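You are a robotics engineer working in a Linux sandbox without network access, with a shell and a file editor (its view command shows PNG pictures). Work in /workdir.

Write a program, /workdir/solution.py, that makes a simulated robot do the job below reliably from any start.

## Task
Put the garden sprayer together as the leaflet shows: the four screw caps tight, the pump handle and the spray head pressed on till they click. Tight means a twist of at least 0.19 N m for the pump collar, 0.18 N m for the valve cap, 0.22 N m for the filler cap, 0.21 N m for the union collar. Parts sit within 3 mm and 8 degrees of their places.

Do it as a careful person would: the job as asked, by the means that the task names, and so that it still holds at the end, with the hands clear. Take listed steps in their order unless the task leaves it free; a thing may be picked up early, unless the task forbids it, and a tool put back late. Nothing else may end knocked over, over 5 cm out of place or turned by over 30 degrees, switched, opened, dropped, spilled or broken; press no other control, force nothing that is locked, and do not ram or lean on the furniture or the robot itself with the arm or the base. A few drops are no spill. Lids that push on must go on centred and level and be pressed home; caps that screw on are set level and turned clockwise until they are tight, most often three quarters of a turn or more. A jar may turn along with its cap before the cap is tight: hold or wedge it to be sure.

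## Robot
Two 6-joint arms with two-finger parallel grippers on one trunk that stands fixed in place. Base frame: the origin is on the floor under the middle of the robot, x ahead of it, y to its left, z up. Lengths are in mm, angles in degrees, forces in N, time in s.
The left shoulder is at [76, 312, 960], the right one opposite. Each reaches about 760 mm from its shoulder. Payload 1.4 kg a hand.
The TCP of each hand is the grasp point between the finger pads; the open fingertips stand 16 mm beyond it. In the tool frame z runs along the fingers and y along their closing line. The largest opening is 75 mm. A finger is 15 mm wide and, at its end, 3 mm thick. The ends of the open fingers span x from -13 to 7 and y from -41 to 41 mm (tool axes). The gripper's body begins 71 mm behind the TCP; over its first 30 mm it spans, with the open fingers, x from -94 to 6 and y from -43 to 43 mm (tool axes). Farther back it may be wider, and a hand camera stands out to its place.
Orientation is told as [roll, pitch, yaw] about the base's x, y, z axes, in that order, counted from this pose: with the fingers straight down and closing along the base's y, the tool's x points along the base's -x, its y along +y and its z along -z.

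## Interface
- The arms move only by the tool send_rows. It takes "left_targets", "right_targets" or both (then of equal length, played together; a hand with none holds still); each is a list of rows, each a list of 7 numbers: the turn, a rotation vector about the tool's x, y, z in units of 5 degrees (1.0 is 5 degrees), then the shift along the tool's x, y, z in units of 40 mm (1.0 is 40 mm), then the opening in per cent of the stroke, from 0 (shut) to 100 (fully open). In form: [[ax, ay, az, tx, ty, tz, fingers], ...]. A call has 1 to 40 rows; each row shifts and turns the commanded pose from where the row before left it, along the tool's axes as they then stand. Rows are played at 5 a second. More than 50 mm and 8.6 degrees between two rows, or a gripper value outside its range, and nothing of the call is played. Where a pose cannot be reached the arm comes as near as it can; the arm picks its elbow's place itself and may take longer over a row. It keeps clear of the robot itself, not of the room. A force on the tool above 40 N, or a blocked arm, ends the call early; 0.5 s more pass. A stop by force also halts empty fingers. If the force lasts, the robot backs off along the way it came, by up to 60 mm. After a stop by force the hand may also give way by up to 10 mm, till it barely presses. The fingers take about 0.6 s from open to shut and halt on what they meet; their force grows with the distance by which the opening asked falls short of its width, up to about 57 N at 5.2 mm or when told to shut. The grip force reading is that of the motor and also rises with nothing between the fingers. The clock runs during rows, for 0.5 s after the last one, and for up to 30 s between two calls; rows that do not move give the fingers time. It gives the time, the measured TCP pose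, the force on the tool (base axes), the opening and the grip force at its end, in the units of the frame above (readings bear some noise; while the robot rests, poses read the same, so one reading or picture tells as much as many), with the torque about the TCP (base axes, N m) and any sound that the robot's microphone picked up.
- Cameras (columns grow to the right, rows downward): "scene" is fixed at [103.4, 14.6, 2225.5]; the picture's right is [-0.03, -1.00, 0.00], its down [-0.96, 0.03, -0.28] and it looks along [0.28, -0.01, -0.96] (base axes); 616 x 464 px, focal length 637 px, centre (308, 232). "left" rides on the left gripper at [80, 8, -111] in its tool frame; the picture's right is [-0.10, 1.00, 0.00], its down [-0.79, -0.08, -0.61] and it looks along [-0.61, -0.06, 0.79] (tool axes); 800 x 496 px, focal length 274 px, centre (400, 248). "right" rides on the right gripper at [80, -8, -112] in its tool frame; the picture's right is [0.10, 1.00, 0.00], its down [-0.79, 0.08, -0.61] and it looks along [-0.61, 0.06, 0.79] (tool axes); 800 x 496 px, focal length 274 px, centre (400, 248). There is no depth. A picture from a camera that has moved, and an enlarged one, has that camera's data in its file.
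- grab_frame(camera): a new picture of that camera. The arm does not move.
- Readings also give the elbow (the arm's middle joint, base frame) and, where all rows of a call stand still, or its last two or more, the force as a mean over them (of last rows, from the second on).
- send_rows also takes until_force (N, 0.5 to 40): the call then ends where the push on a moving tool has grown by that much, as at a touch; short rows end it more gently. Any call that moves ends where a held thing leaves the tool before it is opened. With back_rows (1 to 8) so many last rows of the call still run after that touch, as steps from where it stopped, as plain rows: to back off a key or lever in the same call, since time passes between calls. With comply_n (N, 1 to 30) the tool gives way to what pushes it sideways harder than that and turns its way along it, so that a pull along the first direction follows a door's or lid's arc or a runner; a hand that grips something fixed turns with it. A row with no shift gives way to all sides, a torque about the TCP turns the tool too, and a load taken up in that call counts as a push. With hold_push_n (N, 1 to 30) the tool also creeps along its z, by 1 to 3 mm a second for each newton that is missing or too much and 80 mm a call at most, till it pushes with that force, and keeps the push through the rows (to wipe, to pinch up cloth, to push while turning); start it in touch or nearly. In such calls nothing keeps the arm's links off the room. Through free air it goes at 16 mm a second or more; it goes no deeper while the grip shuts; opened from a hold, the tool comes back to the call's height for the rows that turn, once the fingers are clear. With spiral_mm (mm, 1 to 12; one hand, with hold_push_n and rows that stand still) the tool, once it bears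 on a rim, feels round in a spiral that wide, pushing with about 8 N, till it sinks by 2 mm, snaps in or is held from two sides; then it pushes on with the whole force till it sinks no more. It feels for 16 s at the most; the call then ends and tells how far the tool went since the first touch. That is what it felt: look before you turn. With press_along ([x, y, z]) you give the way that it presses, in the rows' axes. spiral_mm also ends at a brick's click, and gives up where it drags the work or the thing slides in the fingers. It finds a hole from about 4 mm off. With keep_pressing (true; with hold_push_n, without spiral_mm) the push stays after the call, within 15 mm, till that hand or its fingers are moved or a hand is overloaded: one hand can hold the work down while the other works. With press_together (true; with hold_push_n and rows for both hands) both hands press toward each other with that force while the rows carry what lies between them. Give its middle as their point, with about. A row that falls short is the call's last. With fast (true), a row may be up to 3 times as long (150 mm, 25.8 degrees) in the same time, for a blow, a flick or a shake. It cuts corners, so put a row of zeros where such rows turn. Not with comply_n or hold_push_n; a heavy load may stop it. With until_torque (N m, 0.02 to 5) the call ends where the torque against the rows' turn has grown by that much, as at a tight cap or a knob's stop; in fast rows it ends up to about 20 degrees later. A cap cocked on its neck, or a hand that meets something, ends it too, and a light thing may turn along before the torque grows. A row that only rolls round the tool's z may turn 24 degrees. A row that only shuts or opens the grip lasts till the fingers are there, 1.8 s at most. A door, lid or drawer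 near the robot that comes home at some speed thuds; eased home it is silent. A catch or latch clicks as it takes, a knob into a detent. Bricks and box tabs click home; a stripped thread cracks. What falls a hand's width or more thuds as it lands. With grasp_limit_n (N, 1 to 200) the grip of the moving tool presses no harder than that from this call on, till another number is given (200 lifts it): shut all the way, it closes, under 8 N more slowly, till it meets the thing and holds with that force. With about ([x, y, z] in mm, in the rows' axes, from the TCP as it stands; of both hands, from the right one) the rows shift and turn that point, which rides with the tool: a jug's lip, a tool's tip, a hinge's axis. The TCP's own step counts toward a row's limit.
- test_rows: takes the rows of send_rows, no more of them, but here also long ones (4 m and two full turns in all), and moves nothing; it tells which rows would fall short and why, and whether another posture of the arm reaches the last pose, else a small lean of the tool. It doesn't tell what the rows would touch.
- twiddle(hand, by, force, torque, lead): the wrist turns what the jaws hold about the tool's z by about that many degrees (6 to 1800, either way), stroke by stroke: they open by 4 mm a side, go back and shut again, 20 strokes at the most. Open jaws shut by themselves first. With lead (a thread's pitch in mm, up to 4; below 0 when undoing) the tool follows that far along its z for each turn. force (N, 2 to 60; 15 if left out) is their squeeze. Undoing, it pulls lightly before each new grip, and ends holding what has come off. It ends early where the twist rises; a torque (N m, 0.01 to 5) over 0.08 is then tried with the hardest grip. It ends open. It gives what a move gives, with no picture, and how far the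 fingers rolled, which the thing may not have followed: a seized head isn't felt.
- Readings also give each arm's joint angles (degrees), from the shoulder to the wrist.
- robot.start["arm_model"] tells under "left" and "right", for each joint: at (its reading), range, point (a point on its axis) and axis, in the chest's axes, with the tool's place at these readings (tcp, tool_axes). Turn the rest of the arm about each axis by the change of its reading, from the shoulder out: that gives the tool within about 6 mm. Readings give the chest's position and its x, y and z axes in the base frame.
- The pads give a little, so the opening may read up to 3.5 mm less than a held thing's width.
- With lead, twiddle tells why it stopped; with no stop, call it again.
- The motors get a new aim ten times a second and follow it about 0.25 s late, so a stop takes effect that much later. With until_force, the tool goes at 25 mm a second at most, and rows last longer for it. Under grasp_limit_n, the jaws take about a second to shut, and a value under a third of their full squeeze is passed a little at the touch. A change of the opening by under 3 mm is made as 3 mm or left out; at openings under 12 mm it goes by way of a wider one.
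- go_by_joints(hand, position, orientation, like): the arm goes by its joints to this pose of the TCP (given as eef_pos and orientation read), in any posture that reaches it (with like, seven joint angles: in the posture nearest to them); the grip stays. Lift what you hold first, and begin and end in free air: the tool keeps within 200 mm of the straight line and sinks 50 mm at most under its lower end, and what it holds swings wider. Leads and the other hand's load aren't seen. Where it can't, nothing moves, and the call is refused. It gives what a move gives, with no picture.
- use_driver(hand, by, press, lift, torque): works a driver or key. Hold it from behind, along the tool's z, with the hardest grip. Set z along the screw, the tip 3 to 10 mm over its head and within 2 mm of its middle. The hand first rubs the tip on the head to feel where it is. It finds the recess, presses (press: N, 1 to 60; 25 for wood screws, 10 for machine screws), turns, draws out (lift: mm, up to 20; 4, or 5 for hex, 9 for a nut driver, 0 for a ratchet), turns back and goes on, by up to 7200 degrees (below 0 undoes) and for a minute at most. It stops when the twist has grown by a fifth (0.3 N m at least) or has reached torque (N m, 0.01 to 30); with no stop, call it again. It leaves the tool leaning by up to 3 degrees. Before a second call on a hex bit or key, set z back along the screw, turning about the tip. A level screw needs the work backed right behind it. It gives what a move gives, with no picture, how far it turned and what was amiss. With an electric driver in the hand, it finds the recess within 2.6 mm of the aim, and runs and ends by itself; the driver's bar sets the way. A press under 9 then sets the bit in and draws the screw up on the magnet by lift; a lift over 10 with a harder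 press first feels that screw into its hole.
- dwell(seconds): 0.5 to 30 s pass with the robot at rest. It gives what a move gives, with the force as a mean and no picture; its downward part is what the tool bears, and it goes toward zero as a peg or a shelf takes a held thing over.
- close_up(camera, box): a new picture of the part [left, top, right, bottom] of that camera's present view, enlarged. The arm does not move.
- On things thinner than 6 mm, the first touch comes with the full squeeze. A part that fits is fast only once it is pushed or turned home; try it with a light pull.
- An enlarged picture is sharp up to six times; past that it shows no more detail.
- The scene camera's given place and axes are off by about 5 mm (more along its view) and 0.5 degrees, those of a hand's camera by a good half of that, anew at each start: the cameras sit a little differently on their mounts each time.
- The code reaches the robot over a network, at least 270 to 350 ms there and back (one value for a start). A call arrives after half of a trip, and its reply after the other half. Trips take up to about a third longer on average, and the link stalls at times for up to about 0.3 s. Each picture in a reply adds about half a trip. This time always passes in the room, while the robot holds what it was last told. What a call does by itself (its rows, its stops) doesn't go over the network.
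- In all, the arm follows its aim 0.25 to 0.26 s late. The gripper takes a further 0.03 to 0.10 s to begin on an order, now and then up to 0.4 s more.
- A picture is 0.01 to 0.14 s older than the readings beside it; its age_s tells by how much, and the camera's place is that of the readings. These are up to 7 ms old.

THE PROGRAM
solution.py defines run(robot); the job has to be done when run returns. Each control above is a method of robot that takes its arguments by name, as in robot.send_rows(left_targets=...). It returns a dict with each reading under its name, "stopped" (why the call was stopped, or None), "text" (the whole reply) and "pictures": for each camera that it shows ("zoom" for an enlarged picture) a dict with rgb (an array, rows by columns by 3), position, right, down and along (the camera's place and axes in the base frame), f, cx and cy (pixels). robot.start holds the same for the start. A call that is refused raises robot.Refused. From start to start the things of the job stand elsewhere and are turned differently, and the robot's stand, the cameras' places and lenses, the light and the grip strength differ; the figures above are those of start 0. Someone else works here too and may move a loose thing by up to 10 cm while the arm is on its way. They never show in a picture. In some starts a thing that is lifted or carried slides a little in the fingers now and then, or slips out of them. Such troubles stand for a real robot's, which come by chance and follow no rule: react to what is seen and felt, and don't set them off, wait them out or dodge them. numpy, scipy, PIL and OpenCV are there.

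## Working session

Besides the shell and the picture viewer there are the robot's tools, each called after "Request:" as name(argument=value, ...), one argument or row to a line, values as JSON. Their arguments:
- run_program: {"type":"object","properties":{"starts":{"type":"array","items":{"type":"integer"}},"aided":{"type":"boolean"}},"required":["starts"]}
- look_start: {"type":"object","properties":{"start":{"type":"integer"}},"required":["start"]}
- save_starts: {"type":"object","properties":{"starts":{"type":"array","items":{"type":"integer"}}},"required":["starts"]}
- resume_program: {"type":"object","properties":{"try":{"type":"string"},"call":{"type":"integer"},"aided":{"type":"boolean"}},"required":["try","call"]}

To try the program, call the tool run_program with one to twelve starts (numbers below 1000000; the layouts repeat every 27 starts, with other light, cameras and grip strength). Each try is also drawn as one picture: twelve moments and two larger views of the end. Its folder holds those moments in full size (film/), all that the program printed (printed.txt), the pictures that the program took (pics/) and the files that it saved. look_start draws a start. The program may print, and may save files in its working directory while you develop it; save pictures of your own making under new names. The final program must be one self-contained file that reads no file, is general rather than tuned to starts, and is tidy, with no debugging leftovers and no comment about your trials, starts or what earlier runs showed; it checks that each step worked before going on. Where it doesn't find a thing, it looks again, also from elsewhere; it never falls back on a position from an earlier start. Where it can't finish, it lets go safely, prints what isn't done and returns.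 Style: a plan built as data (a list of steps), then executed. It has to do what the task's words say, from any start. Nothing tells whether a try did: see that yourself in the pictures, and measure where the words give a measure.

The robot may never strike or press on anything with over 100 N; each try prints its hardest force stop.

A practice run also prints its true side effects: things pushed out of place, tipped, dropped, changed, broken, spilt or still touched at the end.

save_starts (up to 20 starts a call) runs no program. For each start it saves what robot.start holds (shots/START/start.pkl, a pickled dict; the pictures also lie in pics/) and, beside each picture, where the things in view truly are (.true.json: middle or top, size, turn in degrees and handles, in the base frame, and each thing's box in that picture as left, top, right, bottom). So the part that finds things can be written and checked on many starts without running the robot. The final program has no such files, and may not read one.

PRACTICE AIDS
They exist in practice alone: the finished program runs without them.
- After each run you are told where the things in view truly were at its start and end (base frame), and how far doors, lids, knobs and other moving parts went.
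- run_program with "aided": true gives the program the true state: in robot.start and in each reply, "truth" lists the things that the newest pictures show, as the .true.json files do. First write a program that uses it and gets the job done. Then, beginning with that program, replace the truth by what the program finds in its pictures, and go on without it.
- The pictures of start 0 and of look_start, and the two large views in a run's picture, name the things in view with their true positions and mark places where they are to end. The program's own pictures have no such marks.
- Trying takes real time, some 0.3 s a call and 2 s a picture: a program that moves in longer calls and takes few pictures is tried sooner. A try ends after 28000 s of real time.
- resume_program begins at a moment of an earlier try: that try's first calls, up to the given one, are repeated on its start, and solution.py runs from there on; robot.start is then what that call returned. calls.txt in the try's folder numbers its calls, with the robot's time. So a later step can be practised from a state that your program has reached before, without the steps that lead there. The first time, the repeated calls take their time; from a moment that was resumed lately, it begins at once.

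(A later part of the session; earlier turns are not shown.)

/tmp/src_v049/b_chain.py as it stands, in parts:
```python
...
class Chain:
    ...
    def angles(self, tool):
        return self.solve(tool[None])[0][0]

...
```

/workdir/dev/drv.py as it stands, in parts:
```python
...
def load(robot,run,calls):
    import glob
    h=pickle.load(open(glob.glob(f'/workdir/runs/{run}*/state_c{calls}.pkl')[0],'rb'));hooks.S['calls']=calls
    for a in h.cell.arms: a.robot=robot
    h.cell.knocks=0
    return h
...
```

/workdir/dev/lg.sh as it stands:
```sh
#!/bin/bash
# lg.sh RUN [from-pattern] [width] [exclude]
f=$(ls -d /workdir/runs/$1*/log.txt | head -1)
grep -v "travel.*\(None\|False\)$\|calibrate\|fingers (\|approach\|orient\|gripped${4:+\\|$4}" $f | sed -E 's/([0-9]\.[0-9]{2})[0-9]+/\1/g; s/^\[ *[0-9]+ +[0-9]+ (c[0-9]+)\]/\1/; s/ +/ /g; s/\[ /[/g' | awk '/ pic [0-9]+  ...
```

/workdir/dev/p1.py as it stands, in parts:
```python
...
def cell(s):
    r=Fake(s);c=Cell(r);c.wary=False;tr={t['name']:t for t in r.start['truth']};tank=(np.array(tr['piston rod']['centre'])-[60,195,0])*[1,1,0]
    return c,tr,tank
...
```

```bash
cd /workdir; cat src/k_skill.py src/m_plan.py
```

```text
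from j_grasp import *
from hooks import S  #D

# --------------------------------------------------------------------------------------
# Taking, carrying and watching parts
# --------------------------------------------------------------------------------------


def on_neck(neck, height):
    return np.array([*NECKS[neck], height])


def yaw_of(place):
    return float(np.degrees(np.arctan2(place[1, 0], place[0, 0])))


class Hands:
    SOFT_SQUEEZE = 12

    def __init__(self, robot):
        self.cell = Cell(robot)
        self.finder = Finder(self.cell)
        self.planner = Planner(self.cell, self.finder.ground)

    def prepare(self):
        cell, views = self.cell, []
        for arm in cell.arms:
            cell.park(arm)
        for arm in cell.arms:
            views += cell.calibrate(arm)
            cell.park(arm)
        self.finder.search(self.finder.lost(), views)

    def find(self, part):
        for _ in range(2):
            if part.state == "lost":
                self.finder.search([part])
        if part.state == "lost":
            raise Impasse(f"the {part.name} isn't found")

    # ---- holding

    def strays(self, arm, part, spread):
        """The ways in which an arm's camera may find a resting part off its place: the spring only across its sight."""
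        if part.state == "fitted" and part.round:
            return part.play()
        heading = 0.0 if part.round and abs(part.axis[2]) > 0.99 else 0.7 * spread
        sight = axis_pose(part.centre, part.centre - arm.camera[:3, 3])
        shifts, axes = ([spread, spread, 0], sight) if part.name == "spring" else ([spread, spread, 0.7], None)
        return np.hstack([twists(part.centre, shifts, 0, axes), twists(part.centre, 0, [0.3, 0.3, heading])])

    def reach(self, part, stop):
        """Brings the open fingers round a part, looking at it before and after. Tells the tool's pose."""
        cell, arm = self.cell, stop.arm
        hold, expected = inv(part.pose) @ stop.tool, part.pose
        cell.travel(arm, shifted(stop.tool, stop.back), opening=stop.opening)
        cell.orient(arm)
        for spread in (3.0, 1.0):
            before = part.pose
            fit = cell.observe([(arm, part.centre, 2.6 * part.size + 25)], [(part, self.strays(arm, part, spread))])
            log("  look", part.name, fit.support(part), part.pose[:3, 3] - before[:3, 3], gap(before, part.pose)[1], "nudge", gap(arm.nudge @ arm.tool, arm.tool))  #D
            if not fit.shows(part) or np.linalg.norm(part.centre - apply(expected, part.middle)) > 7:
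                part.pose = before
                if spread > 1 and not part.trusted:
                    part.lose()
                    raise Trouble(f"the {part.name} isn't where it was")
            if spread > 1:
                arm.way_out = stop
                arm.approach(part.pose @ hold, 10 * unit(stop.back), within=1.2, tries=2)
        if gap(arm.tool, part.pose @ hold)[0] > 1.4:
            arm.approach(part.pose @ hold, 10 * unit(stop.back), within=1.2, tries=3)
        log("  at grasp", twist_between(part.pose @ hold, arm.tool) * [1, 1, 1, 57, 57, 57])  #D
        part.trusted = False
        return part.pose @ hold

    def close(self, arm, part, width, squeeze):
        """Shuts the fingers on a part. The soft seal gives way to half its width, at once or as it is lifted."""
        least, most = (0.3 * width, width) if part.soft else (width - 4.5, width + 1.5)
        arm.grip(0, grasp_limit_n=self.SOFT_SQUEEZE if part.soft else squeeze)
        log("  gripped", arm.opening, "of", width)  #D
        if not max(least, 1.5) < arm.opening < most:
            part.lose()
            raise Trouble(f"the fingers don't hold the {part.name}")

    def take(self, part, grasp, stop, squeeze=30):
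        arm = stop.arm
        self.reach(part, stop)
        grasp.cost += 0.1  # If the part has to be taken again, another grasp gets its chance.
        self.close(arm, part, grasp.width, squeeze)
        arm.take(part, grasp)

    def pick(self, part, grasp, stop):
        arm, part.pose = stop.arm, stop.site.place
        log(part.name, arm.side, grasp.label, stop.cost, stop.site.rise, arm.posture(stop.tool))  #D
        self.cell.park(self.cell.other(arm))
        self.take(part, grasp, stop)
        arm.way_out, lifted = None, shifted(arm.tool, UP * stop.site.rise)
        if part.soft and arm.opening > 0.55 * grasp.width:
            # Fingers that are held to a force would not follow as it gives way.
            arm.grip(0.42 * grasp.width, grasp_limit_n=200)
            arm.slide(shifted(arm.tool, 10 * UP), 3.0)
            log("  squashed", arm.opening)  #D
            arm.grip(0, grasp_limit_n=self.SOFT_SQUEEZE)
            log("  squashed", arm.opening)  #D
        if arm.slide(lifted, 6.0):
            arm.way_out = stop
            self.withdraw(arm)
            part.lose()
            raise Trouble(f"the {part.name} doesn't come free")

    def withdraw(self, arm):
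        """Opens the fingers and takes them away from the place where they are."""
        stop, arm.way_out, arm.grasp = arm.way_out, None, None
        if arm.load:
            arm.unload()
        arm.grip(stop.opening)
        arm.slide(shifted(arm.tool, stop.back), 7.0)

    def back_off(self, arm):
        """Opens fingers that have lost their part, as they may have shut on another, and leaves by the roomiest way."""
        def room(back):
            postures, slack = arm.postures([shifted(arm.tool, back * share) for share in (0.2, 0.4, 0.7, 1)])
            return np.minimum(self.cell.clearance(arm, postures), 8).sum() - 100 * (slack.min() < 0)

        grasp, arm.grasp = arm.grasp, None
        arm.grip(min(grasp.width + 9, STROKE))
        if self.cell.clearance(arm, arm.angles)[0] < 15:
            arm.slide(shifted(arm.tool, max((45 * unit(lift * UP - arm.tool[:3, 2]) for lift in LIFTS), key=room)), 7.0)

    def slips(self, arm, scale):
        """The ways in which a held part may have moved in the fingers."""
        pads = apply(arm.tool, [0, 0, 8])
        return twists(pads, np.array([1.5, 0.4, 1.5]) * scale, np.array([1.2, 3, 1.2]) * scale, arm.tool)

    def lay_down(self, stop):
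        """Puts the held part on the board; it is then looked for anew."""
        cell, arm, part = self.cell, stop.arm, stop.arm.load
        cell.travel(arm, shifted(stop.tool, UP * stop.site.rise))
        cell.orient(arm)
        before = arm.in_hand
        if not cell.observe([(arm, part.centre, 2.6 * part.size + 25)], [(part, self.slips(arm, 1.5))]).shows(part):
            arm.hold(arm.tool @ before)
        balls = hand_balls(arm.opening)
        lowest = min(apply(stop.tool @ arm.in_hand, part.skin)[:, 2].min(),
                     np.min(apply(stop.tool, balls[:, :3])[:, 2] - balls[:, 3]) - 1)
        arm.approach(shifted(stop.tool, UP * (BOARD + 0.3 - lowest)), 9 * UP, within=1.5, tries=2)
        arm.way_out = stop
        self.withdraw(arm)

    def free_hand(self, arm):
        """After a step has gone wrong, leaves the hand empty and in free air."""
        if arm.way_out:
            self.withdraw(arm)
        elif arm.load:
            part, foot = arm.load, arm.load.pose[:3, 3]
            if part.near_home():
                arm.slide(shifted(arm.tool, UP * max(part.clear_height + 10 - foot[2], 0)), 5.0)
            self.cell.park(self.cell.other(arm))
            self.lay_down(self.planner.put_down(arm))
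        elif arm.grasp:
            self.back_off(arm)

    # ---- watching

    def post_watcher(self, arm, tools, part, place, height):
        """Takes the other arm to where it sees a part from the side, and its neck at a height.

        The working arm is to go through the tool poses; at the first, the part is at the place.
        """
        cell, watcher = self.cell, self.cell.other(arm)
        postures = arm.postures(np.array(tools))[0]
        busy = arm.balls(postures, STROKE).reshape(-1, 4)
        across = unit(np.cross(UP, place[:3, 3] - (tools[0] @ arm.mount)[:3, 3]))

        def cost(sight, distance, postures):
            return 1.2 * (1 - np.abs(sight @ across)) + np.abs(sight[:, 2] + 0.4) + distance / 600

        hiding = cell.things(part) + arm.blinds(postures[0], arm.opening)
        ring = (part.radius + 3) * spun(YAWS[::3])[:, :3, 0] + [*place[:2, 3], height + 4]
        sights = np.vstack([apply(place, part.outposts[:24]), ring])
        cell.travel(watcher, cell.viewpoint(watcher, sights.mean(0), cost, keep_off=(busy, hiding), sights=sights))
        cell.orient(watcher)

    def orient(self):
        for arm in self.cell.arms:
            self.cell.orient(arm)

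    def watch(self, part, sought):
        """Looks with both cameras at a part on or over its neck."""
        low, high = part.home[:3, 3] * [1, 1, 0] + 835 * UP, apply(part.pose, UP * part.height)
        field = max(105.0, np.linalg.norm(high - low) + 30)
        return self.cell.observe([(arm, (low + high) / 2, field) for arm in self.cell.arms], sought)

    def sight(self, arm, guide=None, scale=0.5):
        """Finds the held part, and the guide that it is to go onto."""
        part = arm.load
        for scale in (scale, 2.0, 4.0):
            before, sought = arm.in_hand, [(part, self.slips(arm, scale))]
            if guide:
                guide.pose = guide.home
                sought.append((guide, 1.3 * guide.play()))
            fit = self.watch(part, sought)
            log("  sight", fit.support(part), guide and fit.support(guide), "off", part.pose[:3, 3] - part.home[:3, 3] * [1, 1, 0], "guide", guide and (apply(guide.pose, UP * guide.height) - guide.home[:3, 3])[:2], "lean", np.degrees(swing(part.axis, UP))[:2], "F", arm.force, "hand", apply(arm.in_hand, [0, 0, 0]))  #D
            if fit.shows(part):
                if guide and fit.support(guide)[0] < 0.3 and fit.support(guide)[1] > 30:
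                    guide.lose()
                    raise Trouble(f"the {guide.name} isn't in its place")
                return
            arm.hold(arm.tool @ before)
            self.orient()
        raise Trouble(f"the {part.name} isn't seen in the hand")

    def measure(self, part):
        """Finds a part that has been let go on its neck."""
        expected = part.pose
        for scale in (1.0, 2.5):
            part.pose = expected
            ways = twists(part.centre, np.array([1, 1, 2.5]) * scale, np.array([2, 2, 0 if part.round else 3]) * scale)
            fit = self.watch(part, [(part, ways)])
            log("  measure", part.name, fit.support(part), part.pose[:3, 3] - part.home[:3, 3] * [1, 1, 0], angle_between(part.axis, UP), yaw_of(part.pose))  #D
            if fit.shows(part):
                return
            self.orient()
        part.pose = expected
        part.lose()
        raise Trouble(f"the {part.name} isn't seen on its neck")
from l_steps import *

# --------------------------------------------------------------------------------------
# The plan, in the leaflet's order
# --------------------------------------------------------------------------------------

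PLAN = [
    Insert("sieve", "filler", 818.8, [(853.0, None)]),
    Insert("seal", "pump", 852.0, [(855.0, None)]),
    Insert("pin", "valve", 840.2, [(855.0, None)], release=843.0),
    Insert("dip tube", "union", 769.3, [(855.0, None)]),
    Insert("spring", "valve", 846.2, [(888.2, "pin")], release=857.0, lag=3.5),
    Insert("barrel", "pump", 780.3, [(864.0, "seal"), (852.0, None)]),
    Insert("riser", "union", 858.4, [(868.4, "dip tube")]),
    Insert("rod", "pump", 784.3, [(873.0, "barrel")]),
    Insert("bush", "pump", 865.1, [(924.3, "rod"), (873.0, "barrel")]),
    Insert("filler cap", "filler", 851.2, [(861.8, "sieve")]),
    Screw("filler cap", "filler", 842.4),
    Insert("valve cap", "valve", 853.0, [(866.2, "pin")], above=888.2),
    Screw("valve cap", "valve", 844.3),
    Insert("union collar", "union", 852.9, [(892.3, "riser"), (868.4, "riser")], above=920.7),
    Screw("union collar", "union", 843.8),
    Insert("pump collar", "pump", 852.9, [(885.3, "rod"), (873.2, "barrel")], above=924.3),
    Screw("pump collar", "pump", 844.0),
    Insert("head", "union", 910.0, [(920.7, "riser")], yaw=-90.0, force=12),
    Press("head", "union", 902.8, yaw=-90.0),
    Insert("handle", "pump", 909.8, [(924.3, "rod")]),
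    Press("handle", "pump", 908.4),
]
TRIES, KNOCKS = 9, 3


def left_to_do(hands):
    return [step for step in PLAN if not step.done(hands.cell.parts[step.part])]


def clear_hands(hands):
    for arm in hands.cell.arms:
        for _ in range(3):
            try:
                hands.free_hand(arm)
                hands.cell.orient(arm)
                break
            except Trouble as trouble:
                print(trouble)


def carry_out(hands):
    """Does the first step that isn't done, again and again, till none is left or one keeps failing."""
    tries = dict.fromkeys(PLAN, 0)
    while left_to_do(hands):
        step = left_to_do(hands)[0]
        tries[step] += 1
        if tries[step] > TRIES or hands.cell.knocks > KNOCKS or any(arm.load for arm in hands.cell.arms):
            return
        S["hook"](hands, step)  #D
        try:
            step.do(hands, hands.cell.parts[step.part])
        except Trouble as trouble:
            print(f"{step}: {trouble}")
            log("TROUBLE", step, ":", trouble)  #D
            clear_hands(hands)
            if isinstance(trouble, Impasse):
                return


def run(robot):
    try:
        hands = Hands(robot)
        for step in PLAN:
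            if isinstance(step, Insert):
                part = hands.cell.parts[step.part]
                part.home, part.clear_height = pose(on_neck(step.neck, step.seat)), step.above
        hands.prepare()
    except Trouble as trouble:
        print(f"Nothing is done: {trouble}")
        return
    carry_out(hands)
    for arm in hands.cell.arms:
        try:
            hands.cell.park(arm)
        except Trouble as trouble:
            print(trouble)
    left = left_to_do(hands)
    print("Not done: " + "; ".join(map(str, left)) if left else "The sprayer is put together.")
```

```bash
cd /workdir; cat src/l_steps.py
```

```text
from k_skill import *

# --------------------------------------------------------------------------------------
# The kinds of step. Heights are those of a part's foot above the floor.
# --------------------------------------------------------------------------------------


class Insert:
    """Sets a part into or onto a neck, down to its seat.

    On the way it passes gates: heights at which it must be in line with a guide (a fitted part)
    or else with the neck. It is let go at its seat, or at the height of release if there is one.
    It counts as jammed when it holds the arm back by the lag. A tight part is pushed to its seat
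    with a force.
    """

    def __init__(self, part, neck, seat, gates, release=None, above=None, yaw=0.0, lag=11.0, force=0):
        self.part, self.neck, self.seat, self.gates, self.yaw = part, neck, seat, gates, yaw
        self.release, self.above, self.lag, self.force = release or seat, above or gates[0][0], lag, force

    def __str__(self):
        return f"fit the {self.part}"

    def done(self, part):
        return part.state == "fitted"

    def seated(self, part):
        off = part.pose[:3, 3] - on_neck(self.neck, self.seat)
        slack = 2.5 if part.name == "spring" or self.force or off[2] < -1.5 else 1.0
        return (np.hypot(*off[:2]) < 2.2 * slack and -13 < off[2] < 1.4 * slack
                and angle_between(part.axis, UP) < 3.5 * slack)

    def do(self, hands, part):
        hands.find(part)
        if part.threaded and not self.seated(part):
            part.lose()
            raise Trouble(f"the {part.name} isn't seen on its thread")
        if part.amiss or not self.seated(part):
            part.amiss = False
            self.bring(hands, part)
        if part.state == "loose" and self.seated(part):
            part.home = pose(on_neck(self.neck, self.seat)) @ spun(yaw_of(part.pose))[0]
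            sunk = self.seat - part.pose[2, 3]
            part.pose = shifted(part.home, -UP * sunk * (sunk > 1.5))
            part.state, part.known = "fitted", True

    def plan(self, planner, part, goals):
        """A plan that takes the part to one of the goals or else to a better place on the board."""
        for leeway in (0.0, 1.2):
            starts = planner.starts(part, leeway)
            plan = (planner.best(part, [(start, goal) for goal in goals for start in starts])
                    or planner.staging(part, starts, goals))
            if plan:
                return plan
        part.lose()
        raise Trouble(f"the {part.name} can't be grasped")

    def bring(self, hands, part):
        cell, rise = hands.cell, self.above - self.release + 12
        goals = [Site(cell, part, pose(on_neck(self.neck, self.release)) @ spun(self.yaw + turn)[0], rise + 5, abs(turn) / 300)
                 for turn in ([0] if part.round else sorted(range(-150, 181, 30), key=abs))]
        grasp, pick, put = self.plan(hands.planner, part, goals)
        arm = put.arm
        hands.pick(part, grasp, pick)
        if put.site not in goals:
            return hands.lay_down(put)
        cell.travel(arm, shifted(put.tool, UP * rise))
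        cell.orient(arm)
        tools = [shifted(put.tool, shift) for shift in (UP * (rise - 9), UP * rise, 0 * UP, put.back)]
        hands.post_watcher(arm, tools, part, tools[0] @ arm.in_hand, self.gates[-1][0])
        self.lower(hands, arm)
        if self.force:
            self.push_on(hands, arm)
        arm.way_out = put
        hands.withdraw(arm)
        part.state = "loose"
        if not self.force:
            part.pose = shifted(part.pose, UP * (self.seat - part.pose[2, 3]))
        hands.measure(part)

    def push_on(self, hands, arm):
        arm.grip(0, grasp_limit_n=200)
        for force in self.force + np.array([0, 2, 4]):
            arm.press(force, self.seat + 1)
            hands.sight(arm)
            if arm.load.pose[2, 3] < self.seat + 3:
                return
        raise Trouble(f"the {self.part} doesn't slide on")

    def spot(self, cell, guide):
        """What the part is to be centred on: the top of a guide, or else the neck."""
        if guide is None:
            return on_neck(self.neck, 0)
        return apply(cell.parts[guide].pose, UP * cell.parts[guide].height) * [1, 1, 0]

    def lowest(self, cell, arm, spot):
        """The height at which to let the part go, as it sits in the hand."""
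        for height in self.release + np.array([-0.3, 1, 2.5, 4]):
            postures, slack = arm.postures(arm.upright_at(spot, height)[None])
            if slack[0] > 1 and cell.clearance(arm, postures, without=[arm.load], alone=True)[0] > -0.5:
                return height
        raise Trouble(f"the {self.part} sits badly in the hand")

    def lower(self, hands, arm):
        """Takes the held part down through its gates and, unless it is a tight one, on to where it is let go."""
        cell, part = hands.cell, arm.load
        hands.sight(arm, cell.parts.get(self.gates[0][1]), 1.5)
        for _ in range(4):
            self.lowest(cell, arm, on_neck(self.neck, 0))
            self.line_up(hands, arm)
            if all(self.pass_gate(hands, arm, *gate) for gate in self.gates) and (self.force or self.sink(cell, arm)):
                return
            arm.slide(shifted(arm.tool, UP * (self.above + 6 - part.pose[2, 3])), 5.0)
        raise Trouble(f"the {self.part} doesn't go in")

    def sink(self, cell, arm):
        """Goes down in growing stages. A part that jams shows by holding the soft arm back."""
        spot, stage = self.spot(cell, self.gates[-1][1]), 6.0
        height, lowest = arm.load.pose[2, 3], self.lowest(cell, arm, spot)
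        while True:
            height, stage = lowest if height - stage < lowest + 2 else height - stage, stage * 1.4
            tool = arm.upright_at(spot, height)
            arm.slide(tool, 4.0, touching=True)
            if arm.load.pose[2, 3] > max(height + 3.5, lowest + 6):
                arm.wiggle(tool, 1.5)
            log("  sink", height, arm.load.pose[:3, 3] - spot - height * UP, arm.force)  #D
            if arm.load.pose[2, 3] > max(height + self.lag, lowest + 6):
                log(" blocked sinking", height)  #D
                return False
            if height == lowest:
                return True

    def line_up(self, hands, arm):
        cell, guide = hands.cell, self.gates[0][1]
        for _ in range(4):
            arm.hover(self.spot(cell, guide), self.above + 3)
            hands.sight(arm, cell.parts.get(guide))
            miss = np.linalg.norm((arm.load.pose[:3, 3] - self.spot(cell, guide))[:2])
            if miss < 0.9 and angle_between(arm.load.axis, UP) < 1.3:
                return

    def pass_gate(self, hands, arm, height, guide):
        part, spot = arm.load, self.spot(hands.cell, guide)
        if part.pose[2, 3] > height + 12:
            arm.hover(spot, height + 3)
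        depth = max(height - 5, self.seat - 1)
        tool = arm.upright_at(spot, depth)
        arm.slide(tool, 2.5, touching=True)
        for radius in (2.0, 3.2, None):
            hands.sight(arm)
            lean = angle_between(part.axis, UP)
            if part.pose[2, 3] < height - 0.4 * (height - depth) and lean < 3:
                return True
            log(" blocked at", height)  #D
            if radius is None or lean > 4:
                return False
            arm.wiggle(tool, radius)


class Fasten:
    """A step that makes a part fast which has been set on its neck."""

    def __init__(self, part, neck, home):
        self.part, self.neck, self.home = part, neck, home

    def done(self, part):
        return part.state == "fitted" and part.fast

    def attend(self, hands, part, stop, turn):
        """Brings the arms to where one can take the part and turn it, and the other can watch."""
        cell, arm = hands.cell, stop.arm
        tools = [turned(stop.tool, np.radians(angle) * UP, on_neck(self.neck, 0))
                 for angle in np.linspace(0, turn, 2 + int(abs(turn) / 20))] + [shifted(stop.tool, stop.back)]
        cell.park(cell.other(arm))
        cell.travel(arm, tools[-1], opening=stop.opening)
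        hands.post_watcher(arm, tools, part, part.pose, part.pose[2, 3] - 4)


class Screw(Fasten):
    """Turns a cap clockwise, stroke by stroke, till it is tight at its home height.

    Tight is a twist that has risen above that of free turning: once by the sure torque, or twice
    running by the stopping torque. Both are more than any of the caps needs.
    """

    PITCH, FRICTION = 3.0, 0.55
    STOPPING_TORQUE, SURE_TORQUE, SLIPPING_TORQUE, CATCHING_TORQUE = 0.25, 0.35, 0.55, 0.35

    def __str__(self):
        return f"screw the {self.part} tight"

    def plan(self, hands, part):
        for doubt in (0.07, 0.02):
            site = Site(hands.cell, part, pose(on_neck(self.neck, self.home)), 12, doubt=doubt)
            plan = hands.planner.best(part, [[site]], most_lean=61, stroking=True)
            if plan:
                return plan
        raise Trouble(f"there is no room to turn the {self.part}")

    def do(self, hands, part):
        part.pose = pose(on_neck(self.neck, part.pose[2, 3]))
        grasp, stop = self.plan(hands, part)
        stop = stop._replace(tool=shifted(stop.tool, UP * (part.pose[2, 3] - self.home)))
        log("screw", part.name, stop.arm.side, grasp.label, stop.sweep, stop.arm.posture(stop.tool))  #D
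        self.attend(hands, part, stop, -stop.sweep)
        hands.reach(part, stop)
        part.known = False
        self.tighten(hands, part, stop._replace(tool=shifted(stop.tool, -UP * stop.tool[2, 3] + UP * grasp.first[2, 3])))
        hands.withdraw(stop.arm)
        part.pose = part.home = pose(on_neck(self.neck, self.home))
        part.fast = part.known = True

    def tighten(self, hands, part, stop):
        """The stop's tool is that for a cap with its foot on the floor."""
        squeeze = self.SLIPPING_TORQUE / (2 * self.FRICTION * part.radius / 1000)
        start, total, jams, twists_ = part.home[2, 3], 0.0, 0, [0.1]
        for count in range(60):
            press = 0.5 if part.pose[2, 3] < start - 1.0 else 2.0 + total / 400
            turn, twist = self.stroke(hands, part, stop, squeeze, 0, stop.sweep, press)
            stop = self.swing_back(part, stop, turn)
            rise = twist - np.median(twists_)
            hard = rise > self.STOPPING_TORQUE
            total, jams, twists_ = total + turn, (jams + 1) * hard, twists_ + [twist] * (not hard)
            above = self.follow(hands, part, -turn, hard or count % 3 == 0) - self.home
            part.threaded = part.pose[2, 3] < start - 1.5
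            if rise > self.SURE_TORQUE and above < 0.9 or jams > 1 and above < 2.5:
                return
            if above < 0.4:
                squeeze *= 1.1
            if jams > 2:
                self.turn_back(hands, part, stop, 1.3 * squeeze, start)
                raise Trouble(f"the {self.part} binds on its thread")
            if total > 700 and part.pose[2, 3] > start - 0.7:
                part.state, part.amiss = "loose", True
                break
        raise Trouble(f"the {self.part} doesn't take its thread")

    def follow(self, hands, part, turn, look):
        """The cap's height after an anticlockwise turn: by the thread's pitch, or by a look at it."""
        height = np.clip(part.pose[2, 3] + self.PITCH * turn / 360, self.home, part.home[2, 3] + 1)
        part.pose = pose(on_neck(self.neck, height))
        if look:
            fit = hands.watch(part, [(part, twists(part.centre, [0.5, 0.5, 1.2], [0.7, 0.7, 0]))])
            log("  cap", fit.support(part), part.pose[:3, 3] - on_neck(self.neck, 0), angle_between(part.axis, UP))  #D
            if fit.support(part)[0] < 0.3:
                hands.measure(part)
            part.pose = pose(on_neck(self.neck, part.pose[2, 3] if fit.shows(part) else height))
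        return part.pose[2, 3]

    def turn_back(self, hands, part, stop, squeeze, start):
        """Unscrews the cap to where its thread begins, and leaves it there."""
        for _ in range(2 + int(360 * (start - part.pose[2, 3]) / self.PITCH / stop.sweep)):
            self.stroke(hands, part, stop, squeeze, stop.sweep, 0, 0.0)
            self.follow(hands, part, stop.sweep, True)
        part.threaded = False

    def stroke(self, hands, part, stop, squeeze, first, last, press):
        """Turns the cap with one grip, and a little on if the torque rises. Tells the turn and the torque."""
        arm, spot = stop.arm, on_neck(self.neck, 0)
        start = shifted(stop.tool, UP * part.pose[2, 3])
        pressed = shifted(start, -UP * press)
        if first:
            arm.play(arm.swing_round(start, spot, 0, first) + [None])
        hands.close(arm, part, 2 * part.radius, squeeze)
        limit = dict(until_torque=self.STOPPING_TORQUE) if last > first else {}
        halted = arm.play(arm.swing_round(pressed, spot, first, last, self.PITCH), touching=True, **limit)
        turn, twist = -np.degrees(twist_between(start, arm.tool)[5]), min(arm.twist(spot), 0.2)
        log(" stroke", turn, bool(halted), arm.twist(spot), arm.force)  #D
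        if halted and turn < stop.sweep - 14:
            arm.play(arm.swing_round(pressed, spot, turn, turn + 14, self.PITCH) + [None], touching=True)
            turn, twist = -np.degrees(twist_between(start, arm.tool)[5]), arm.twist(spot)
            log("   more", turn, twist, arm.force)  #D
        arm.grip(stop.opening)
        return turn, twist

    def swing_back(self, part, stop, turn):
        """Takes the open hand back for the next stroke. If it catches on the way, the strokes get shorter."""
        arm, spot = stop.arm, on_neck(self.neck, 0)
        start = shifted(stop.tool, UP * part.pose[2, 3])
        if not arm.play(arm.swing_round(start, spot, turn, 0) + [None], until_torque=self.CATCHING_TORQUE):
            return stop
        caught = -np.degrees(twist_between(start, arm.tool)[5])
        clear = np.clip(caught + 15, 0, stop.sweep)
        log(" CAUGHT at", caught)  #D
        arm.play(arm.swing_round(start, spot, caught, clear) + [None])
        turn = -np.radians(clear) * UP
        arm.way_out = stop._replace(tool=turned(stop.tool, turn, spot), back=rot(turn) @ stop.back, sweep=stop.sweep - clear)
        if arm.way_out.sweep < 20:
            raise Trouble(f"the hand catches on something beside the {self.part}")
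        return arm.way_out


class Press(Fasten):
    """Turns a part to its heading, if it has one, and presses it on till it clicks."""

    MOST_FORCE = 25

    def __init__(self, part, neck, home, yaw=None):
        super().__init__(part, neck, home)
        self.yaw = yaw

    def __str__(self):
        return f"press the {self.part} on"

    def turn_left(self, part):
        return 0.0 if self.yaw is None else wrap(self.yaw - yaw_of(part.pose))

    def plan(self, hands, part):
        """A grasp and a stop, and how far the part can be turned with them."""
        wanted, spot = self.turn_left(part), on_neck(self.neck, 0)
        low = shifted(part.pose, UP * (self.home - part.pose[2, 3]))
        for lean, turn in ((lean, wanted / share) for lean in (51, 71) for share in (1, 2, 3, 5)):
            sites = [Site(hands.cell, part, turned(low, np.radians(angle) * UP, spot), 12)
                     for angle in np.linspace(0, turn, 1 + int(np.ceil(abs(turn) / 25)))]
            plan = hands.planner.best(part, [sites], most_lean=lean)
            if plan:
                first = plan[1]._replace(tool=part.pose @ inv(low) @ plan[1].tool)
                return plan[0], first, plan[-1], turn
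        raise Trouble(f"there is no room to press the {self.part}")

    def do(self, hands, part):
        part.pose = pose(on_neck(self.neck, part.pose[2, 3])) @ spun(yaw_of(part.pose))[0]
        grasp, stop, last, turn = self.plan(hands, part)
        arm, spot = stop.arm, on_neck(self.neck, 0)
        log("press", part.name, arm.side, grasp.label, turn, arm.posture(stop.tool))  #D
        self.attend(hands, part, stop, turn)
        hands.take(part, grasp, stop, squeeze=200)
        for _ in range(3):
            arm.play(arm.swing_round(arm.tool, spot, 0, -turn) + [None], touching=True)
            arm.way_out = last
            hands.sight(arm)
            turn = self.turn_left(part)
            if not 2 < abs(turn) < 15:
                break
        if abs(turn) < 4 and not part.clicked:
            arm.press(self.MOST_FORCE, self.home - 9)
        hands.withdraw(arm)
        part.state = "loose"
        hands.measure(part)
        part.state, part.known = "fitted", True
        part.clicked &= part.pose[2, 3] < self.home + 2.5
        part.fast = part.clicked and abs(self.turn_left(part)) < 5.5
```

```bash
cd /workdir; cat src/b_chain.py | head -95; cat dev/drv.py dev/drop.py; ls runs | tail -25
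```

```text
from a_geom import *

# --------------------------------------------------------------------------------------
# Arm kinematics
# --------------------------------------------------------------------------------------


class Chain:
    """Closed-form kinematics of one arm, with its measures taken from the arm model.

    Its six angles are: heading, shoulder, elbow, wrist pitch, wrist yaw and roll, in degrees;
    with all of them zero the arm stands straight up.
    """

    JOINTS = [0, 1, 3, 4, 5, 6]

    def __init__(self, model, chest):
        points = np.array(model["point"])[self.JOINTS] + chest
        axes = np.array(model["axis"])[self.JOINTS]
        tool = pose(np.array(model["tcp"]) + chest, np.array(model["tool_axes"]).T)
        x, z = tool[:3, 0], tool[:3, 2]
        wrist = points[5] + z * np.dot(points[4] - points[5], z)
        self.base = np.array([points[0, 0], points[0, 1], points[1, 2]])
        self.shoulder = np.linalg.norm(points[1] - self.base)
        self.upper = np.linalg.norm(points[2] - points[1])
        self.fore = np.linalg.norm(points[3] - points[2])
        self.neck = np.linalg.norm(wrist - points[3])
        self.hand = np.array([np.dot(tool[:3, 3] - wrist, x), 0, np.dot(tool[:3, 3] - wrist, z)])
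        angles = self.solve(tool[None])[0][0]
        signs = np.sign(np.sum(self.frames(angles)[1] * axes, axis=1))
        span = np.array(model["range"])[self.JOINTS] - np.array(model["at"])[self.JOINTS, None]
        self.limits = np.sort(angles[:, None] + signs[:, None] * span, axis=1)

    def solve(self, tools):
        """Angles for an array of tool poses, and by how many mm the arm is short of stretched."""
        R, z = tools[:, :3, :3], tools[:, :3, 2]
        wrist = tools[:, :3, 3] - R @ self.hand - self.base
        heading = np.arctan2(wrist[:, 1], wrist[:, 0])
        out = np.stack([np.cos(heading), np.sin(heading), 0 * heading], 1)
        side = np.stack([-out[:, 1], out[:, 0], 0 * heading], 1)
        pitch = np.arctan2(np.sum(z * out, 1), z[:, 2]) % (2 * np.pi)
        yaw = np.arcsin(np.clip(np.sum(z * side, 1), -1, 1))
        ahead = out * np.cos(pitch)[:, None] - UP * np.sin(pitch)[:, None]
        roll = np.arctan2(-np.sum(ahead * R[:, :, 1], 1), np.sum(ahead * R[:, :, 0], 1))
        r = np.hypot(wrist[:, 0], wrist[:, 1]) - self.shoulder - self.neck * np.sin(pitch)
        h = wrist[:, 2] - self.neck * np.cos(pitch)
        far = np.hypot(r, h)
        cosine = (far ** 2 - self.upper ** 2 - self.fore ** 2) / (2 * self.upper * self.fore)
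        elbow = np.arccos(np.clip(cosine, -1, 1))
        lean = np.arctan2(r, h) - np.arctan2(self.fore * np.sin(elbow),
                                             self.upper + self.fore * np.cos(elbow))
        angles = np.stack([heading, lean, elbow, pitch - lean - elbow, yaw, roll], 1)
        return np.degrees(angles), self.upper + self.fore - far

    def slack(self, tools):
        """How far each pose is from the nearest limit of the arm, in degrees or mm."""
        angles, spare = self.solve(tools)
        room = np.minimum(angles - self.limits[:, 0], self.limits[:, 1] - angles).min(axis=1)
        return np.minimum(room, spare)

    def angles(self, tool):
        return self.solve(tool[None])[0][0]

    def frames(self, angles):
        """Joint points, joint axes and the tool pose; angles may be an array of postures."""
        q = np.radians(np.asarray(angles, float))
        heading, yaw, roll = q[..., 0, None], q[..., 4, None], q[..., 5, None]
        zero = 0 * heading
        out = np.concatenate([np.cos(heading), np.sin(heading), zero], -1)
        side = np.concatenate([-np.sin(heading), np.cos(heading), zero], -1)
        leans = np.cumsum(q[..., 1:4], -1)[..., None]
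        links = out[..., None, :] * np.sin(leans) + UP * np.cos(leans)
        base = self.base + zero
        shoulder = base + self.shoulder * out
        elbow = shoulder + self.upper * links[..., 0, :]
        bend = elbow + self.fore * links[..., 1, :]
        wrist = bend + self.neck * links[..., 2, :]
        ahead = np.cross(side, links[..., 2, :])
        z = links[..., 2, :] * np.cos(yaw) + side * np.sin(yaw)
        x = ahead * np.cos(roll) + np.cross(z, ahead) * np.sin(roll)
        tool = np.zeros(q.shape[:-1] + (4, 4))
        tool[..., :3, :3] = np.stack([x, np.cross(z, x), z], -1)
        tool[..., :3, 3] = wrist + tool[..., :3, :3] @ self.hand
        tool[..., 3, 3] = 1
        points = np.stack([base, shoulder, elbow, bend, wrist, wrist], -2)
        axes = np.stack([UP + zero, side, side, side, -ahead, z], -2)
        return points, axes, tool

    def tool(self, angles):
        return self.frames(angles)[2]
import sys,pickle; sys.path.insert(0,'/workdir/src')
from m_plan import *
import m_plan,hooks
NAME={'sieve':'filler sieve','seal':'neck seal','pin':'valve pin','spring':'valve spring','barrel':'pump barrel','riser':'brass riser','rod':'piston rod','bush':'guide bush','handle':'pump handle','head':'spray head'}
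def hook(h,step):
    k=PLAN.index(step);log('STEP',k,step)
    if hooks.S.get('save'): pickle.dump(h,open(f'state_c{hooks.S["calls"]}.pkl','wb'))
    if k>hooks.S.get('until',99): raise SystemExit
hooks.S['hook']=hook
def load(robot,run,calls):
    import glob
    h=pickle.load(open(glob.glob(f'/workdir/runs/{run}*/state_c{calls}.pkl')[0],'rb'));hooks.S['calls']=calls
    for a in h.cell.arms: a.robot=robot
    h.cell.knocks=0
    return h
def go(robot,draw=False,until=99,resume=None):
    robot=hooks.Counted(robot);hooks.S.update(draw=draw,save=True,until=until)
    try:
        if resume:
            h=load(robot,*resume);carry_out(h);[h.cell.park(a) for a in h.cell.arms];print([str(s) for s in left_to_do(h)])
        else: m_plan.run(robot)
    except SystemExit: pass
    import resource;log('END',resource.getrusage(0).ru_maxrss//1024,'MB')
"""Practice only: lets each part fall once while it is carried, to exercise the recovery."""
from drv import *
import g_arm, i_find, os
def go_drop(robot,skip_fasten=True,resume=None,chance=1.0):
    robot=hooks.Counted(robot);hooks.S.update(draw=True,save=True,until=99)
    rnd=np.random.default_rng(sum(map(ord,os.getcwd()))*7+int(os.getcwd().split('start')[-1]))
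    budget={n:(rnd.uniform(6,70) if rnd.random()<chance else 1e9) for n in OUTLINES}
    if resume: budget=dict.fromkeys(OUTLINES,1e9)
    play=g_arm.Arm.play
    def dropping(self,postures,openings=None,**k):
        if self.load and any(p is not None for p in postures) and not self.way_out:
            n=self.load.name
            if budget[n]<len(postures):
                cut=max(int(budget[n]),1);budget[n]=1e9
                play(self,postures[:cut],openings and openings[:cut],**k)
                log('DROP',n,self.load.centre)
                w=min((self.grasp.width if self.load.soft else self.opening)+9,75)
                play(self,[None]*2,[w]*2)
                return play(self,[None]*3,[0]*3,grasp_limit_n=30)
            budget[n]-=len(postures)
        return play(self,postures,openings,**k)
    g_arm.Arm.play=dropping
    search=i_find.Finder.search
    def searching(self,wanted,views=()):
        search(self,wanted,views)
        if len(wanted)==1:
            p=wanted[0];t=hooks.S.get('truth',{}).get(NAME.get(p.name,p.name))
            log('FOUND' if p.state!='lost' else 'NOTFOUND',p.name,p.centre,angle_between(p.axis,UP),'truth',t and (np.array(t['centre'])-hooks.S['tank'],t['tilt']))
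    i_find.Finder.search=searching
    t=robot.start.get('truth')
    if t:
        t={x['name']:x for x in t} if isinstance(t,list) else t
        hooks.S['truth']=dict(t)
    if resume: h=load(robot,*resume)
    else:
        h=Hands(robot)
        for step in PLAN:
            if isinstance(step,Insert):
                part=h.cell.parts[step.part];part.home,part.clear_height=pose(on_neck(step.neck,step.seat)),step.above
    hooks.S['tank']=0
    if t and 'piston rod' in t and not resume: hooks.S['tank']=(np.array(t['piston rod']['centre'])-[60,195,0])*[1,1,0]
    if not resume: h.prepare()
    if skip_fasten: PLAN[:]=[s for s in PLAN if isinstance(s,Insert)]
    while left_to_do(h):
        carry_out(h)
        left=left_to_do(h)
        if not left or any(a.load for a in h.cell.arms): break
        log('GIVEUP',left[0]);print('GIVEUP',left[0]);h.cell.knocks=0
        PLAN[:]=[s for s in PLAN if s.neck!=left[0].neck]
    for a in h.cell.arms: h.cell.park(a)
    log('END')
049_start212
049_start213
049_start214
049_start215
050_start178
050_start184
050_start190
050_start191
050_start192
050_start198
050_start206
050_start207
050_start212
050_start214
051_start202
052_start1
052_start11
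052_start14
052_start18
052_start20
052_start23
052_start25
052_start3
052_start6
052_start8
```

```bash
cd /workdir; sed -n '838,856p' runs/052_start3/calls.txt | cut -c1-260; echo; sed -n '215,228p' runs/052_start23/calls.txt | cut -c1-260; dev/lg.sh 052_start3 | tail -22 | cut -c1-200
```

```text
838 1706.8 s grab_frame
839 1707.5 s close_up
840 1718.2 s send_rows
841 1727.0 s send_rows
842 1735.8 s send_rows
843 1743.4 s send_rows
844 1744.4 s go_by_joints
845 1745.5 s send_rows
846 1746.5 s go_by_joints
847 1747.5 s send_rows
848 1748.6 s go_by_joints
849 1750.5 s send_rows
850 1751.5 s go_by_joints
851 1752.8 s send_rows
852 1753.8 s go_by_joints
853 1755.2 s send_rows
854 1755.5 s grab_frame
855 1756.1 s grab_frame
856 1757.5 s go_by_joints

215 505.7 s close_up
216 526.1 s send_rows
217 527.2 s go_by_joints
218 538.6 s send_rows
219 539.8 s go_by_joints
220 542.3 s send_rows
221 543.4 s go_by_joints
222 545.3 s send_rows
223 545.7 s grab_frame
224 546.4 s grab_frame
225 559.5 s go_by_joints
226 561.4 s send_rows
227 562.6 s go_by_joints
228 564.4 s send_rows
c1082 travel left 1 30 [532.52 110.04] out of reach
c1083 resync refused it found no way there; nothing moved
c1084 travel left 1 30 [532.52 110.04] out of reach
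c1085 resync refused it found no way there; nothing moved
c1086 travel left 1 30 [532.52 110.04] out of reach
c1086 TROUBLE fit the filler cap : the left arm doesn't get where it should
c1088 STEP 1 fit the filler cap #326
c1088 filler cap right (1.0, 21.95, 35, 15.7, 8, 15.5) 0.78 28 [1.21 5.77 137.96 33.93 35.05 -90.65]
c1089 resync refused it found no way there; nothing moved
c1090 travel left 1 30 [532.55 110.12] out of reach
c1091 resync refused it found no way there; nothing moved
c1092 travel left 1 30 [532.55 110.12] out of reach
c1093 resync refused it found no way there; nothing moved
c1094 travel left 1 30 [532.55 110.12] out of reach
c1094 TROUBLE fit the filler cap : the left arm doesn't get where it should
c1096 GIVEUP fit the filler cap #328
c1097 resync refused it found no way there; nothing moved
c1098 travel left 1 30 [532.61 110.14] out of reach
c1099 resync refused it found no way there; nothing moved
c1100 travel left 1 30 [532.61 110.14] out of reach
c1101 resync refused it found no way there; nothing moved
c1102 travel left 1 30 [532.61 110.14] out of reach
```

```bash
cd /workdir; dev/lg.sh 052_start3 | grep -E '^c(83[0-9]|84[0-9]|85[0-9]) ' | cut -c1-220 | head -30; dev/lg.sh 052_start23 | grep -E '^c(21[0-9]|22[0-9]) ' | cut -c1-220 | head -20; cat src/hooks.py; ls runs/052_start3 | head -30; python - <<'E'
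import pickle,sys
sys.path.insert(0,'/workdir/dev');sys.path.insert(0,'/workdir/src')
from m_plan import *
import hooks
h=pickle.load(open('/workdir/runs/052_start3/state_c855.pkl','rb'))
for a in h.cell.arms: print(a.side,a.angles.round(1),a.chain.limits.round(0).tolist(),a.chain.base,a.chain.upper,a.chain.fore,a.chain.neck,a.chain.hand, a.told[:3,3])
E
```

```text
c830 sweep [87. -12. 762.] 0.39 #263
c833 sweep [78. 174. 779.5] 0.23 #264
c836 finding spring [95.29 73.92 766.45] 89.16 [3.9 0.29 0.5 0. ] False #265
c836 inspect spring [-229.31 -51.97 755.87]
c843 travel left 3 124 [264.31 43.98] out of reach #266
c845 travel left 1 14 [262.31 43.68] out of reach
c847 travel left 1 14 [261.15 43.44] out of reach
c847 scan the left arm doesn't get where it should
c849 travel left 2 36 [534.32 110.31] out of reach
c851 travel left 3 37 [533.81 110.12] out of reach
c853 travel left 3 39 [533.7 110.04] out of reach
c853 TROUBLE fit the spring : the left arm doesn't get where it should
c855 STEP 4 fit the spring #268
c857 travel left 2 32 [534.19 110.15] out of reach
c859 travel left 2 31 [534.16 110.16] out of reach
c212 sweep [24. -9. 837.2] 0.15 #67
c215 finding pin [-66.79 122.56 765.44] 96.1 [17.24 0.35 0.75 40.08] False #68
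c215 FOUND pin [-66.79 122.56 767.43] 96.0 truth (array([-66., 123., 768.]), 96)
c215 pin left (1.0, 3, 90, 23.0, 13.5, 14.0) 1.22 28 [-15.61 48.29 69.83 60.97 -11.28 -30.48]
c222 TROUBLE fit the pin : the left arm doesn't get where it should
c224 STEP 2 fit the pin #70
c224 pin left (1.0, 3, 90, 23.0, 13.5, 14.0) 1.21 28 [-15.51 48.66 69.65 61.14 -10.5 -30.02]
"""Development only: logging and overlays."""
import time, numpy as np, cv2, os
np.set_printoptions(precision=2, suppress=True, linewidth=220, legacy='1.25')
S=dict(t0=time.time(),n=0,calls=0,f=None,draw=True,data=[],hook=lambda *a:None)
def log(*a):
    if S['f'] is None: S['f']=open('log.txt','a')
    print('[%4.0f %3.0f c%d]'%(time.time()-S['t0'],time.process_time(),S['calls']),*[round(x,2) if isinstance(x,float) else x for x in a],file=S['f'],flush=True)
def draw(fit,tag=''):
    if not S['draw']: return
    ims=[]
    for v in fit.views:
        im=(255*(v.rgb/255.)**.75).astype('u1')
        for g in fit.groups:
            if g.view is v:
                for p,k,t in zip(g.pixels.astype(int),g.hits,g.telling): im[max(p[1]-1,0):p[1]+1,max(p[0]-1,0):p[0]+1]=(0,255,0) if k else (255,0,255) if t else (0,128,255)
        ims.append(cv2.resize(im,(800,496)))
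    ims+=[0*ims[0]]*(len(ims)%2 if len(ims)>1 else 0)
    im=ims[0] if len(ims)==1 else np.vstack([np.hstack(ims[i:i+2]) for i in range(0,len(ims),2)])
    os.makedirs('dbg',exist_ok=True);S['n']+=1
    cv2.imwrite('dbg/%03d.jpg'%S['n'],im[...,::-1],[cv2.IMWRITE_JPEG_QUALITY,88]);log('  pic',S['n'],tag)
class Counted:
    def __init__(s,r): s.r=r;s.start=r.start;s.Refused=r.Refused
    def __getattr__(s,n):
        f=getattr(s.r,n)
        def g(**k):
            S['calls']+=1;r=f(**k);S['last']=r
            t=r.get('truth')
            if t and 'truth' in S: S['truth'].update({x['name']:x for x in t} if isinstance(t,list) else t)
            odd=[l for l in r.get('text','').split('\n') if l and not l.startswith(('left_','right_','time_s','chest','left joints allow','stops so far','right joints allow'))]
            if odd and n not in('close_up','grab_frame'): log('  TEXT',' | '.join(odd)[:400])
            return r
        return g
    def __getstate__(s): return {}
    def __setstate__(s,d): pass
calls.txt
dbg
film
film.png
log.txt
printed.txt
solution.py
state_c1000.pkl
state_c1008.pkl
state_c1016.pkl
state_c1024.pkl
state_c1032.pkl
state_c1040.pkl
state_c1048.pkl
state_c1056.pkl
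state_c1064.pkl
state_c1072.pkl
state_c1080.pkl
state_c1088.pkl
state_c133.pkl
state_c177.pkl
state_c193.pkl
state_c230.pkl
state_c278.pkl
state_c301.pkl
state_c309.pkl
state_c326.pkl
state_c382.pkl
state_c411.pkl
state_c671.pkl
left [-109.8  -17.4   62.2   86.7    1.5  -18.1] [[-173.0, 148.0], [-88.0, 118.0], [-12.0, 161.0], [-74.0, 102.0], [-88.0, 88.0], [-118.0, 118.0]] [ 60.1 300.3 960.1] 263.99183699501015 252.3134756607344 73.99546334872129 [ 44.     0.   166.32] [ -41.2   48.  1200.3]
right [ 49.2  26.7  60.7  92.8   9.  -91.8] [[-148.0, 173.0], [-88.0, 118.0], [-12.0, 161.0], [-74.0, 102.0], [-88.0, 88.0], [-118.0, 118.0]] [  60.1 -299.7  960.1] 263.97319939721143 252.21294574228344 73.9865108684182 [ 43.99   0.   166.32] [328.  -14.3 962.3]
```

```bash
cd /workdir; grep -E 'c(84[0-9]|85[0-9])\]' runs/052_start3/log.txt | cut -c1-500 | head -24; grep -E 'c(21[5-9]|22[0-9])\]' runs/052_start23/log.txt | cut -c1-420 | head -20
```

```text
[1629 265 c843]   TEXT left hand out of reach, approached as far as the arm can: row 34 (row 34: the arm would meet the robot's body; short by 12.0 mm and 2.0 degrees)
[1629 265 c843] travel left 3 124 [264.31  43.98] out of reach
[1630 265 c845]   TEXT left hand out of reach, approached as far as the arm can: row 1 (row 1: the arm would meet the robot's body; short by 3.0 mm and 0.0 degrees)
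[1630 265 c845] travel left 1 14 [262.31  43.68] out of reach
[1631 265 c847]   TEXT left hand out of reach, approached as far as the arm can: row 1 (row 1: the arm would meet the robot's body; short by 5.0 mm and 1.0 degrees)
[1631 265 c847] travel left 1 14 [261.15  43.44] out of reach
[1631 265 c847] scan the left arm doesn't get where it should
[1634 266 c849]   TEXT left hand out of reach, approached as far as the arm can: row 1 (row 1: the arm would meet the robot's body; short by 4.0 mm and 1.0 degrees)
[1634 266 c849] travel left 2 36 [534.32 110.31] out of reach
[1637 266 c851]   TEXT left hand out of reach, approached as far as the arm can: row 1 (row 1: the arm would meet the robot's body; short by 5.0 mm and 1.0 degrees)
[1637 266 c851] travel left 3 37 [533.81 110.12] out of reach
[1639 267 c853]   TEXT left hand out of reach, approached as far as the arm can: row 1 (row 1: the arm would meet the robot's body; short by 6.0 mm and 1.0 degrees)
[1639 267 c853] travel left 3 39 [533.7  110.04] out of reach
[1639 267 c853] TROUBLE fit the spring : the left arm doesn't get where it should
[1640 267 c854]   orient left (0.8461538461538461, 13) (0.32931760006651173, 0.12492442953274874) tank (0.0, 0) (0.0, 0)
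[1640 267 c854]   pic 267 
[1642 267 c855]   orient right (0.8379446640316206, 253) (1.8505955420480473, 0.25337596891935094) tank (0.9302325581395349, 43) (0.5925925925925926, 27)
[1642 267 c855]   pic 268 
[1642 267 c855] STEP 4 fit the spring
[1646 268 c857]   TEXT left hand out of reach, approached as far as the arm can: row 1 (row 1: the arm would meet the robot's body; short by 4.0 mm and 1.0 degrees)
[1646 268 c857] travel left 2 32 [534.19 110.15] out of reach
[1649 269 c859]   TEXT left hand out of reach, approached as far as the arm can: row 1 (row 1: the arm would meet the robot's body; short by 4.0 mm and 1.0 degrees)
[1649 269 c859] travel left 2 31 [534.16 110.16] out of reach
[ 553  94 c215]   finding pin [-66.79 122.56 765.44] 96.1 [17.24  0.35  0.75 40.08] False
[ 553  94 c215] FOUND pin [-66.79 122.56 767.43] 96.0 truth (array([-66., 123., 768.]), 96)
[ 571 106 c215] pin left (1.0, 3, 90, 23.0, 13.5, 14.0) 1.22 28 [-15.61  48.29  69.83  60.97 -11.28 -30.48]
[ 577 106 c216] travel right 1 18 [0.41 0.41] False
[ 588 106 c218] travel left 2 24 [33.09  9.21] False
[ 595 106 c220] travel left 2 7 [28.1   7.26] False
[ 601 106 c222] travel left 1 4 [27.99  7.64] False
[ 601 106 c222] TROUBLE fit the pin : the left arm doesn't get where it should
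[ 603 106 c223]   orient left (0.8837209302325582, 301) (3.34114278298026, 0.7960789592734107) tank (0.8823529411764706, 51) (0.8571428571428571, 42)
[ 603 106 c223]   pic 69 
[ 604 107 c224]   orient right (0.7085714285714285, 175) (0.7932688433096123, 0.5116874683273382) tank (1.0, 15) (0.625, 16)
[ 604 107 c224]   pic 70 
[ 604 107 c224] STEP 2 fit the pin
[ 623 118 c224] pin left (1.0, 3, 90, 23.0, 13.5, 14.0) 1.21 28 [-15.51  48.66  69.65  61.14 -10.5  -30.02]
[ 647 118 c226] travel left 1 4 [28.47  7.74] False
[ 654 118 c228] travel left 1 4 [28.67  7.94] False
```

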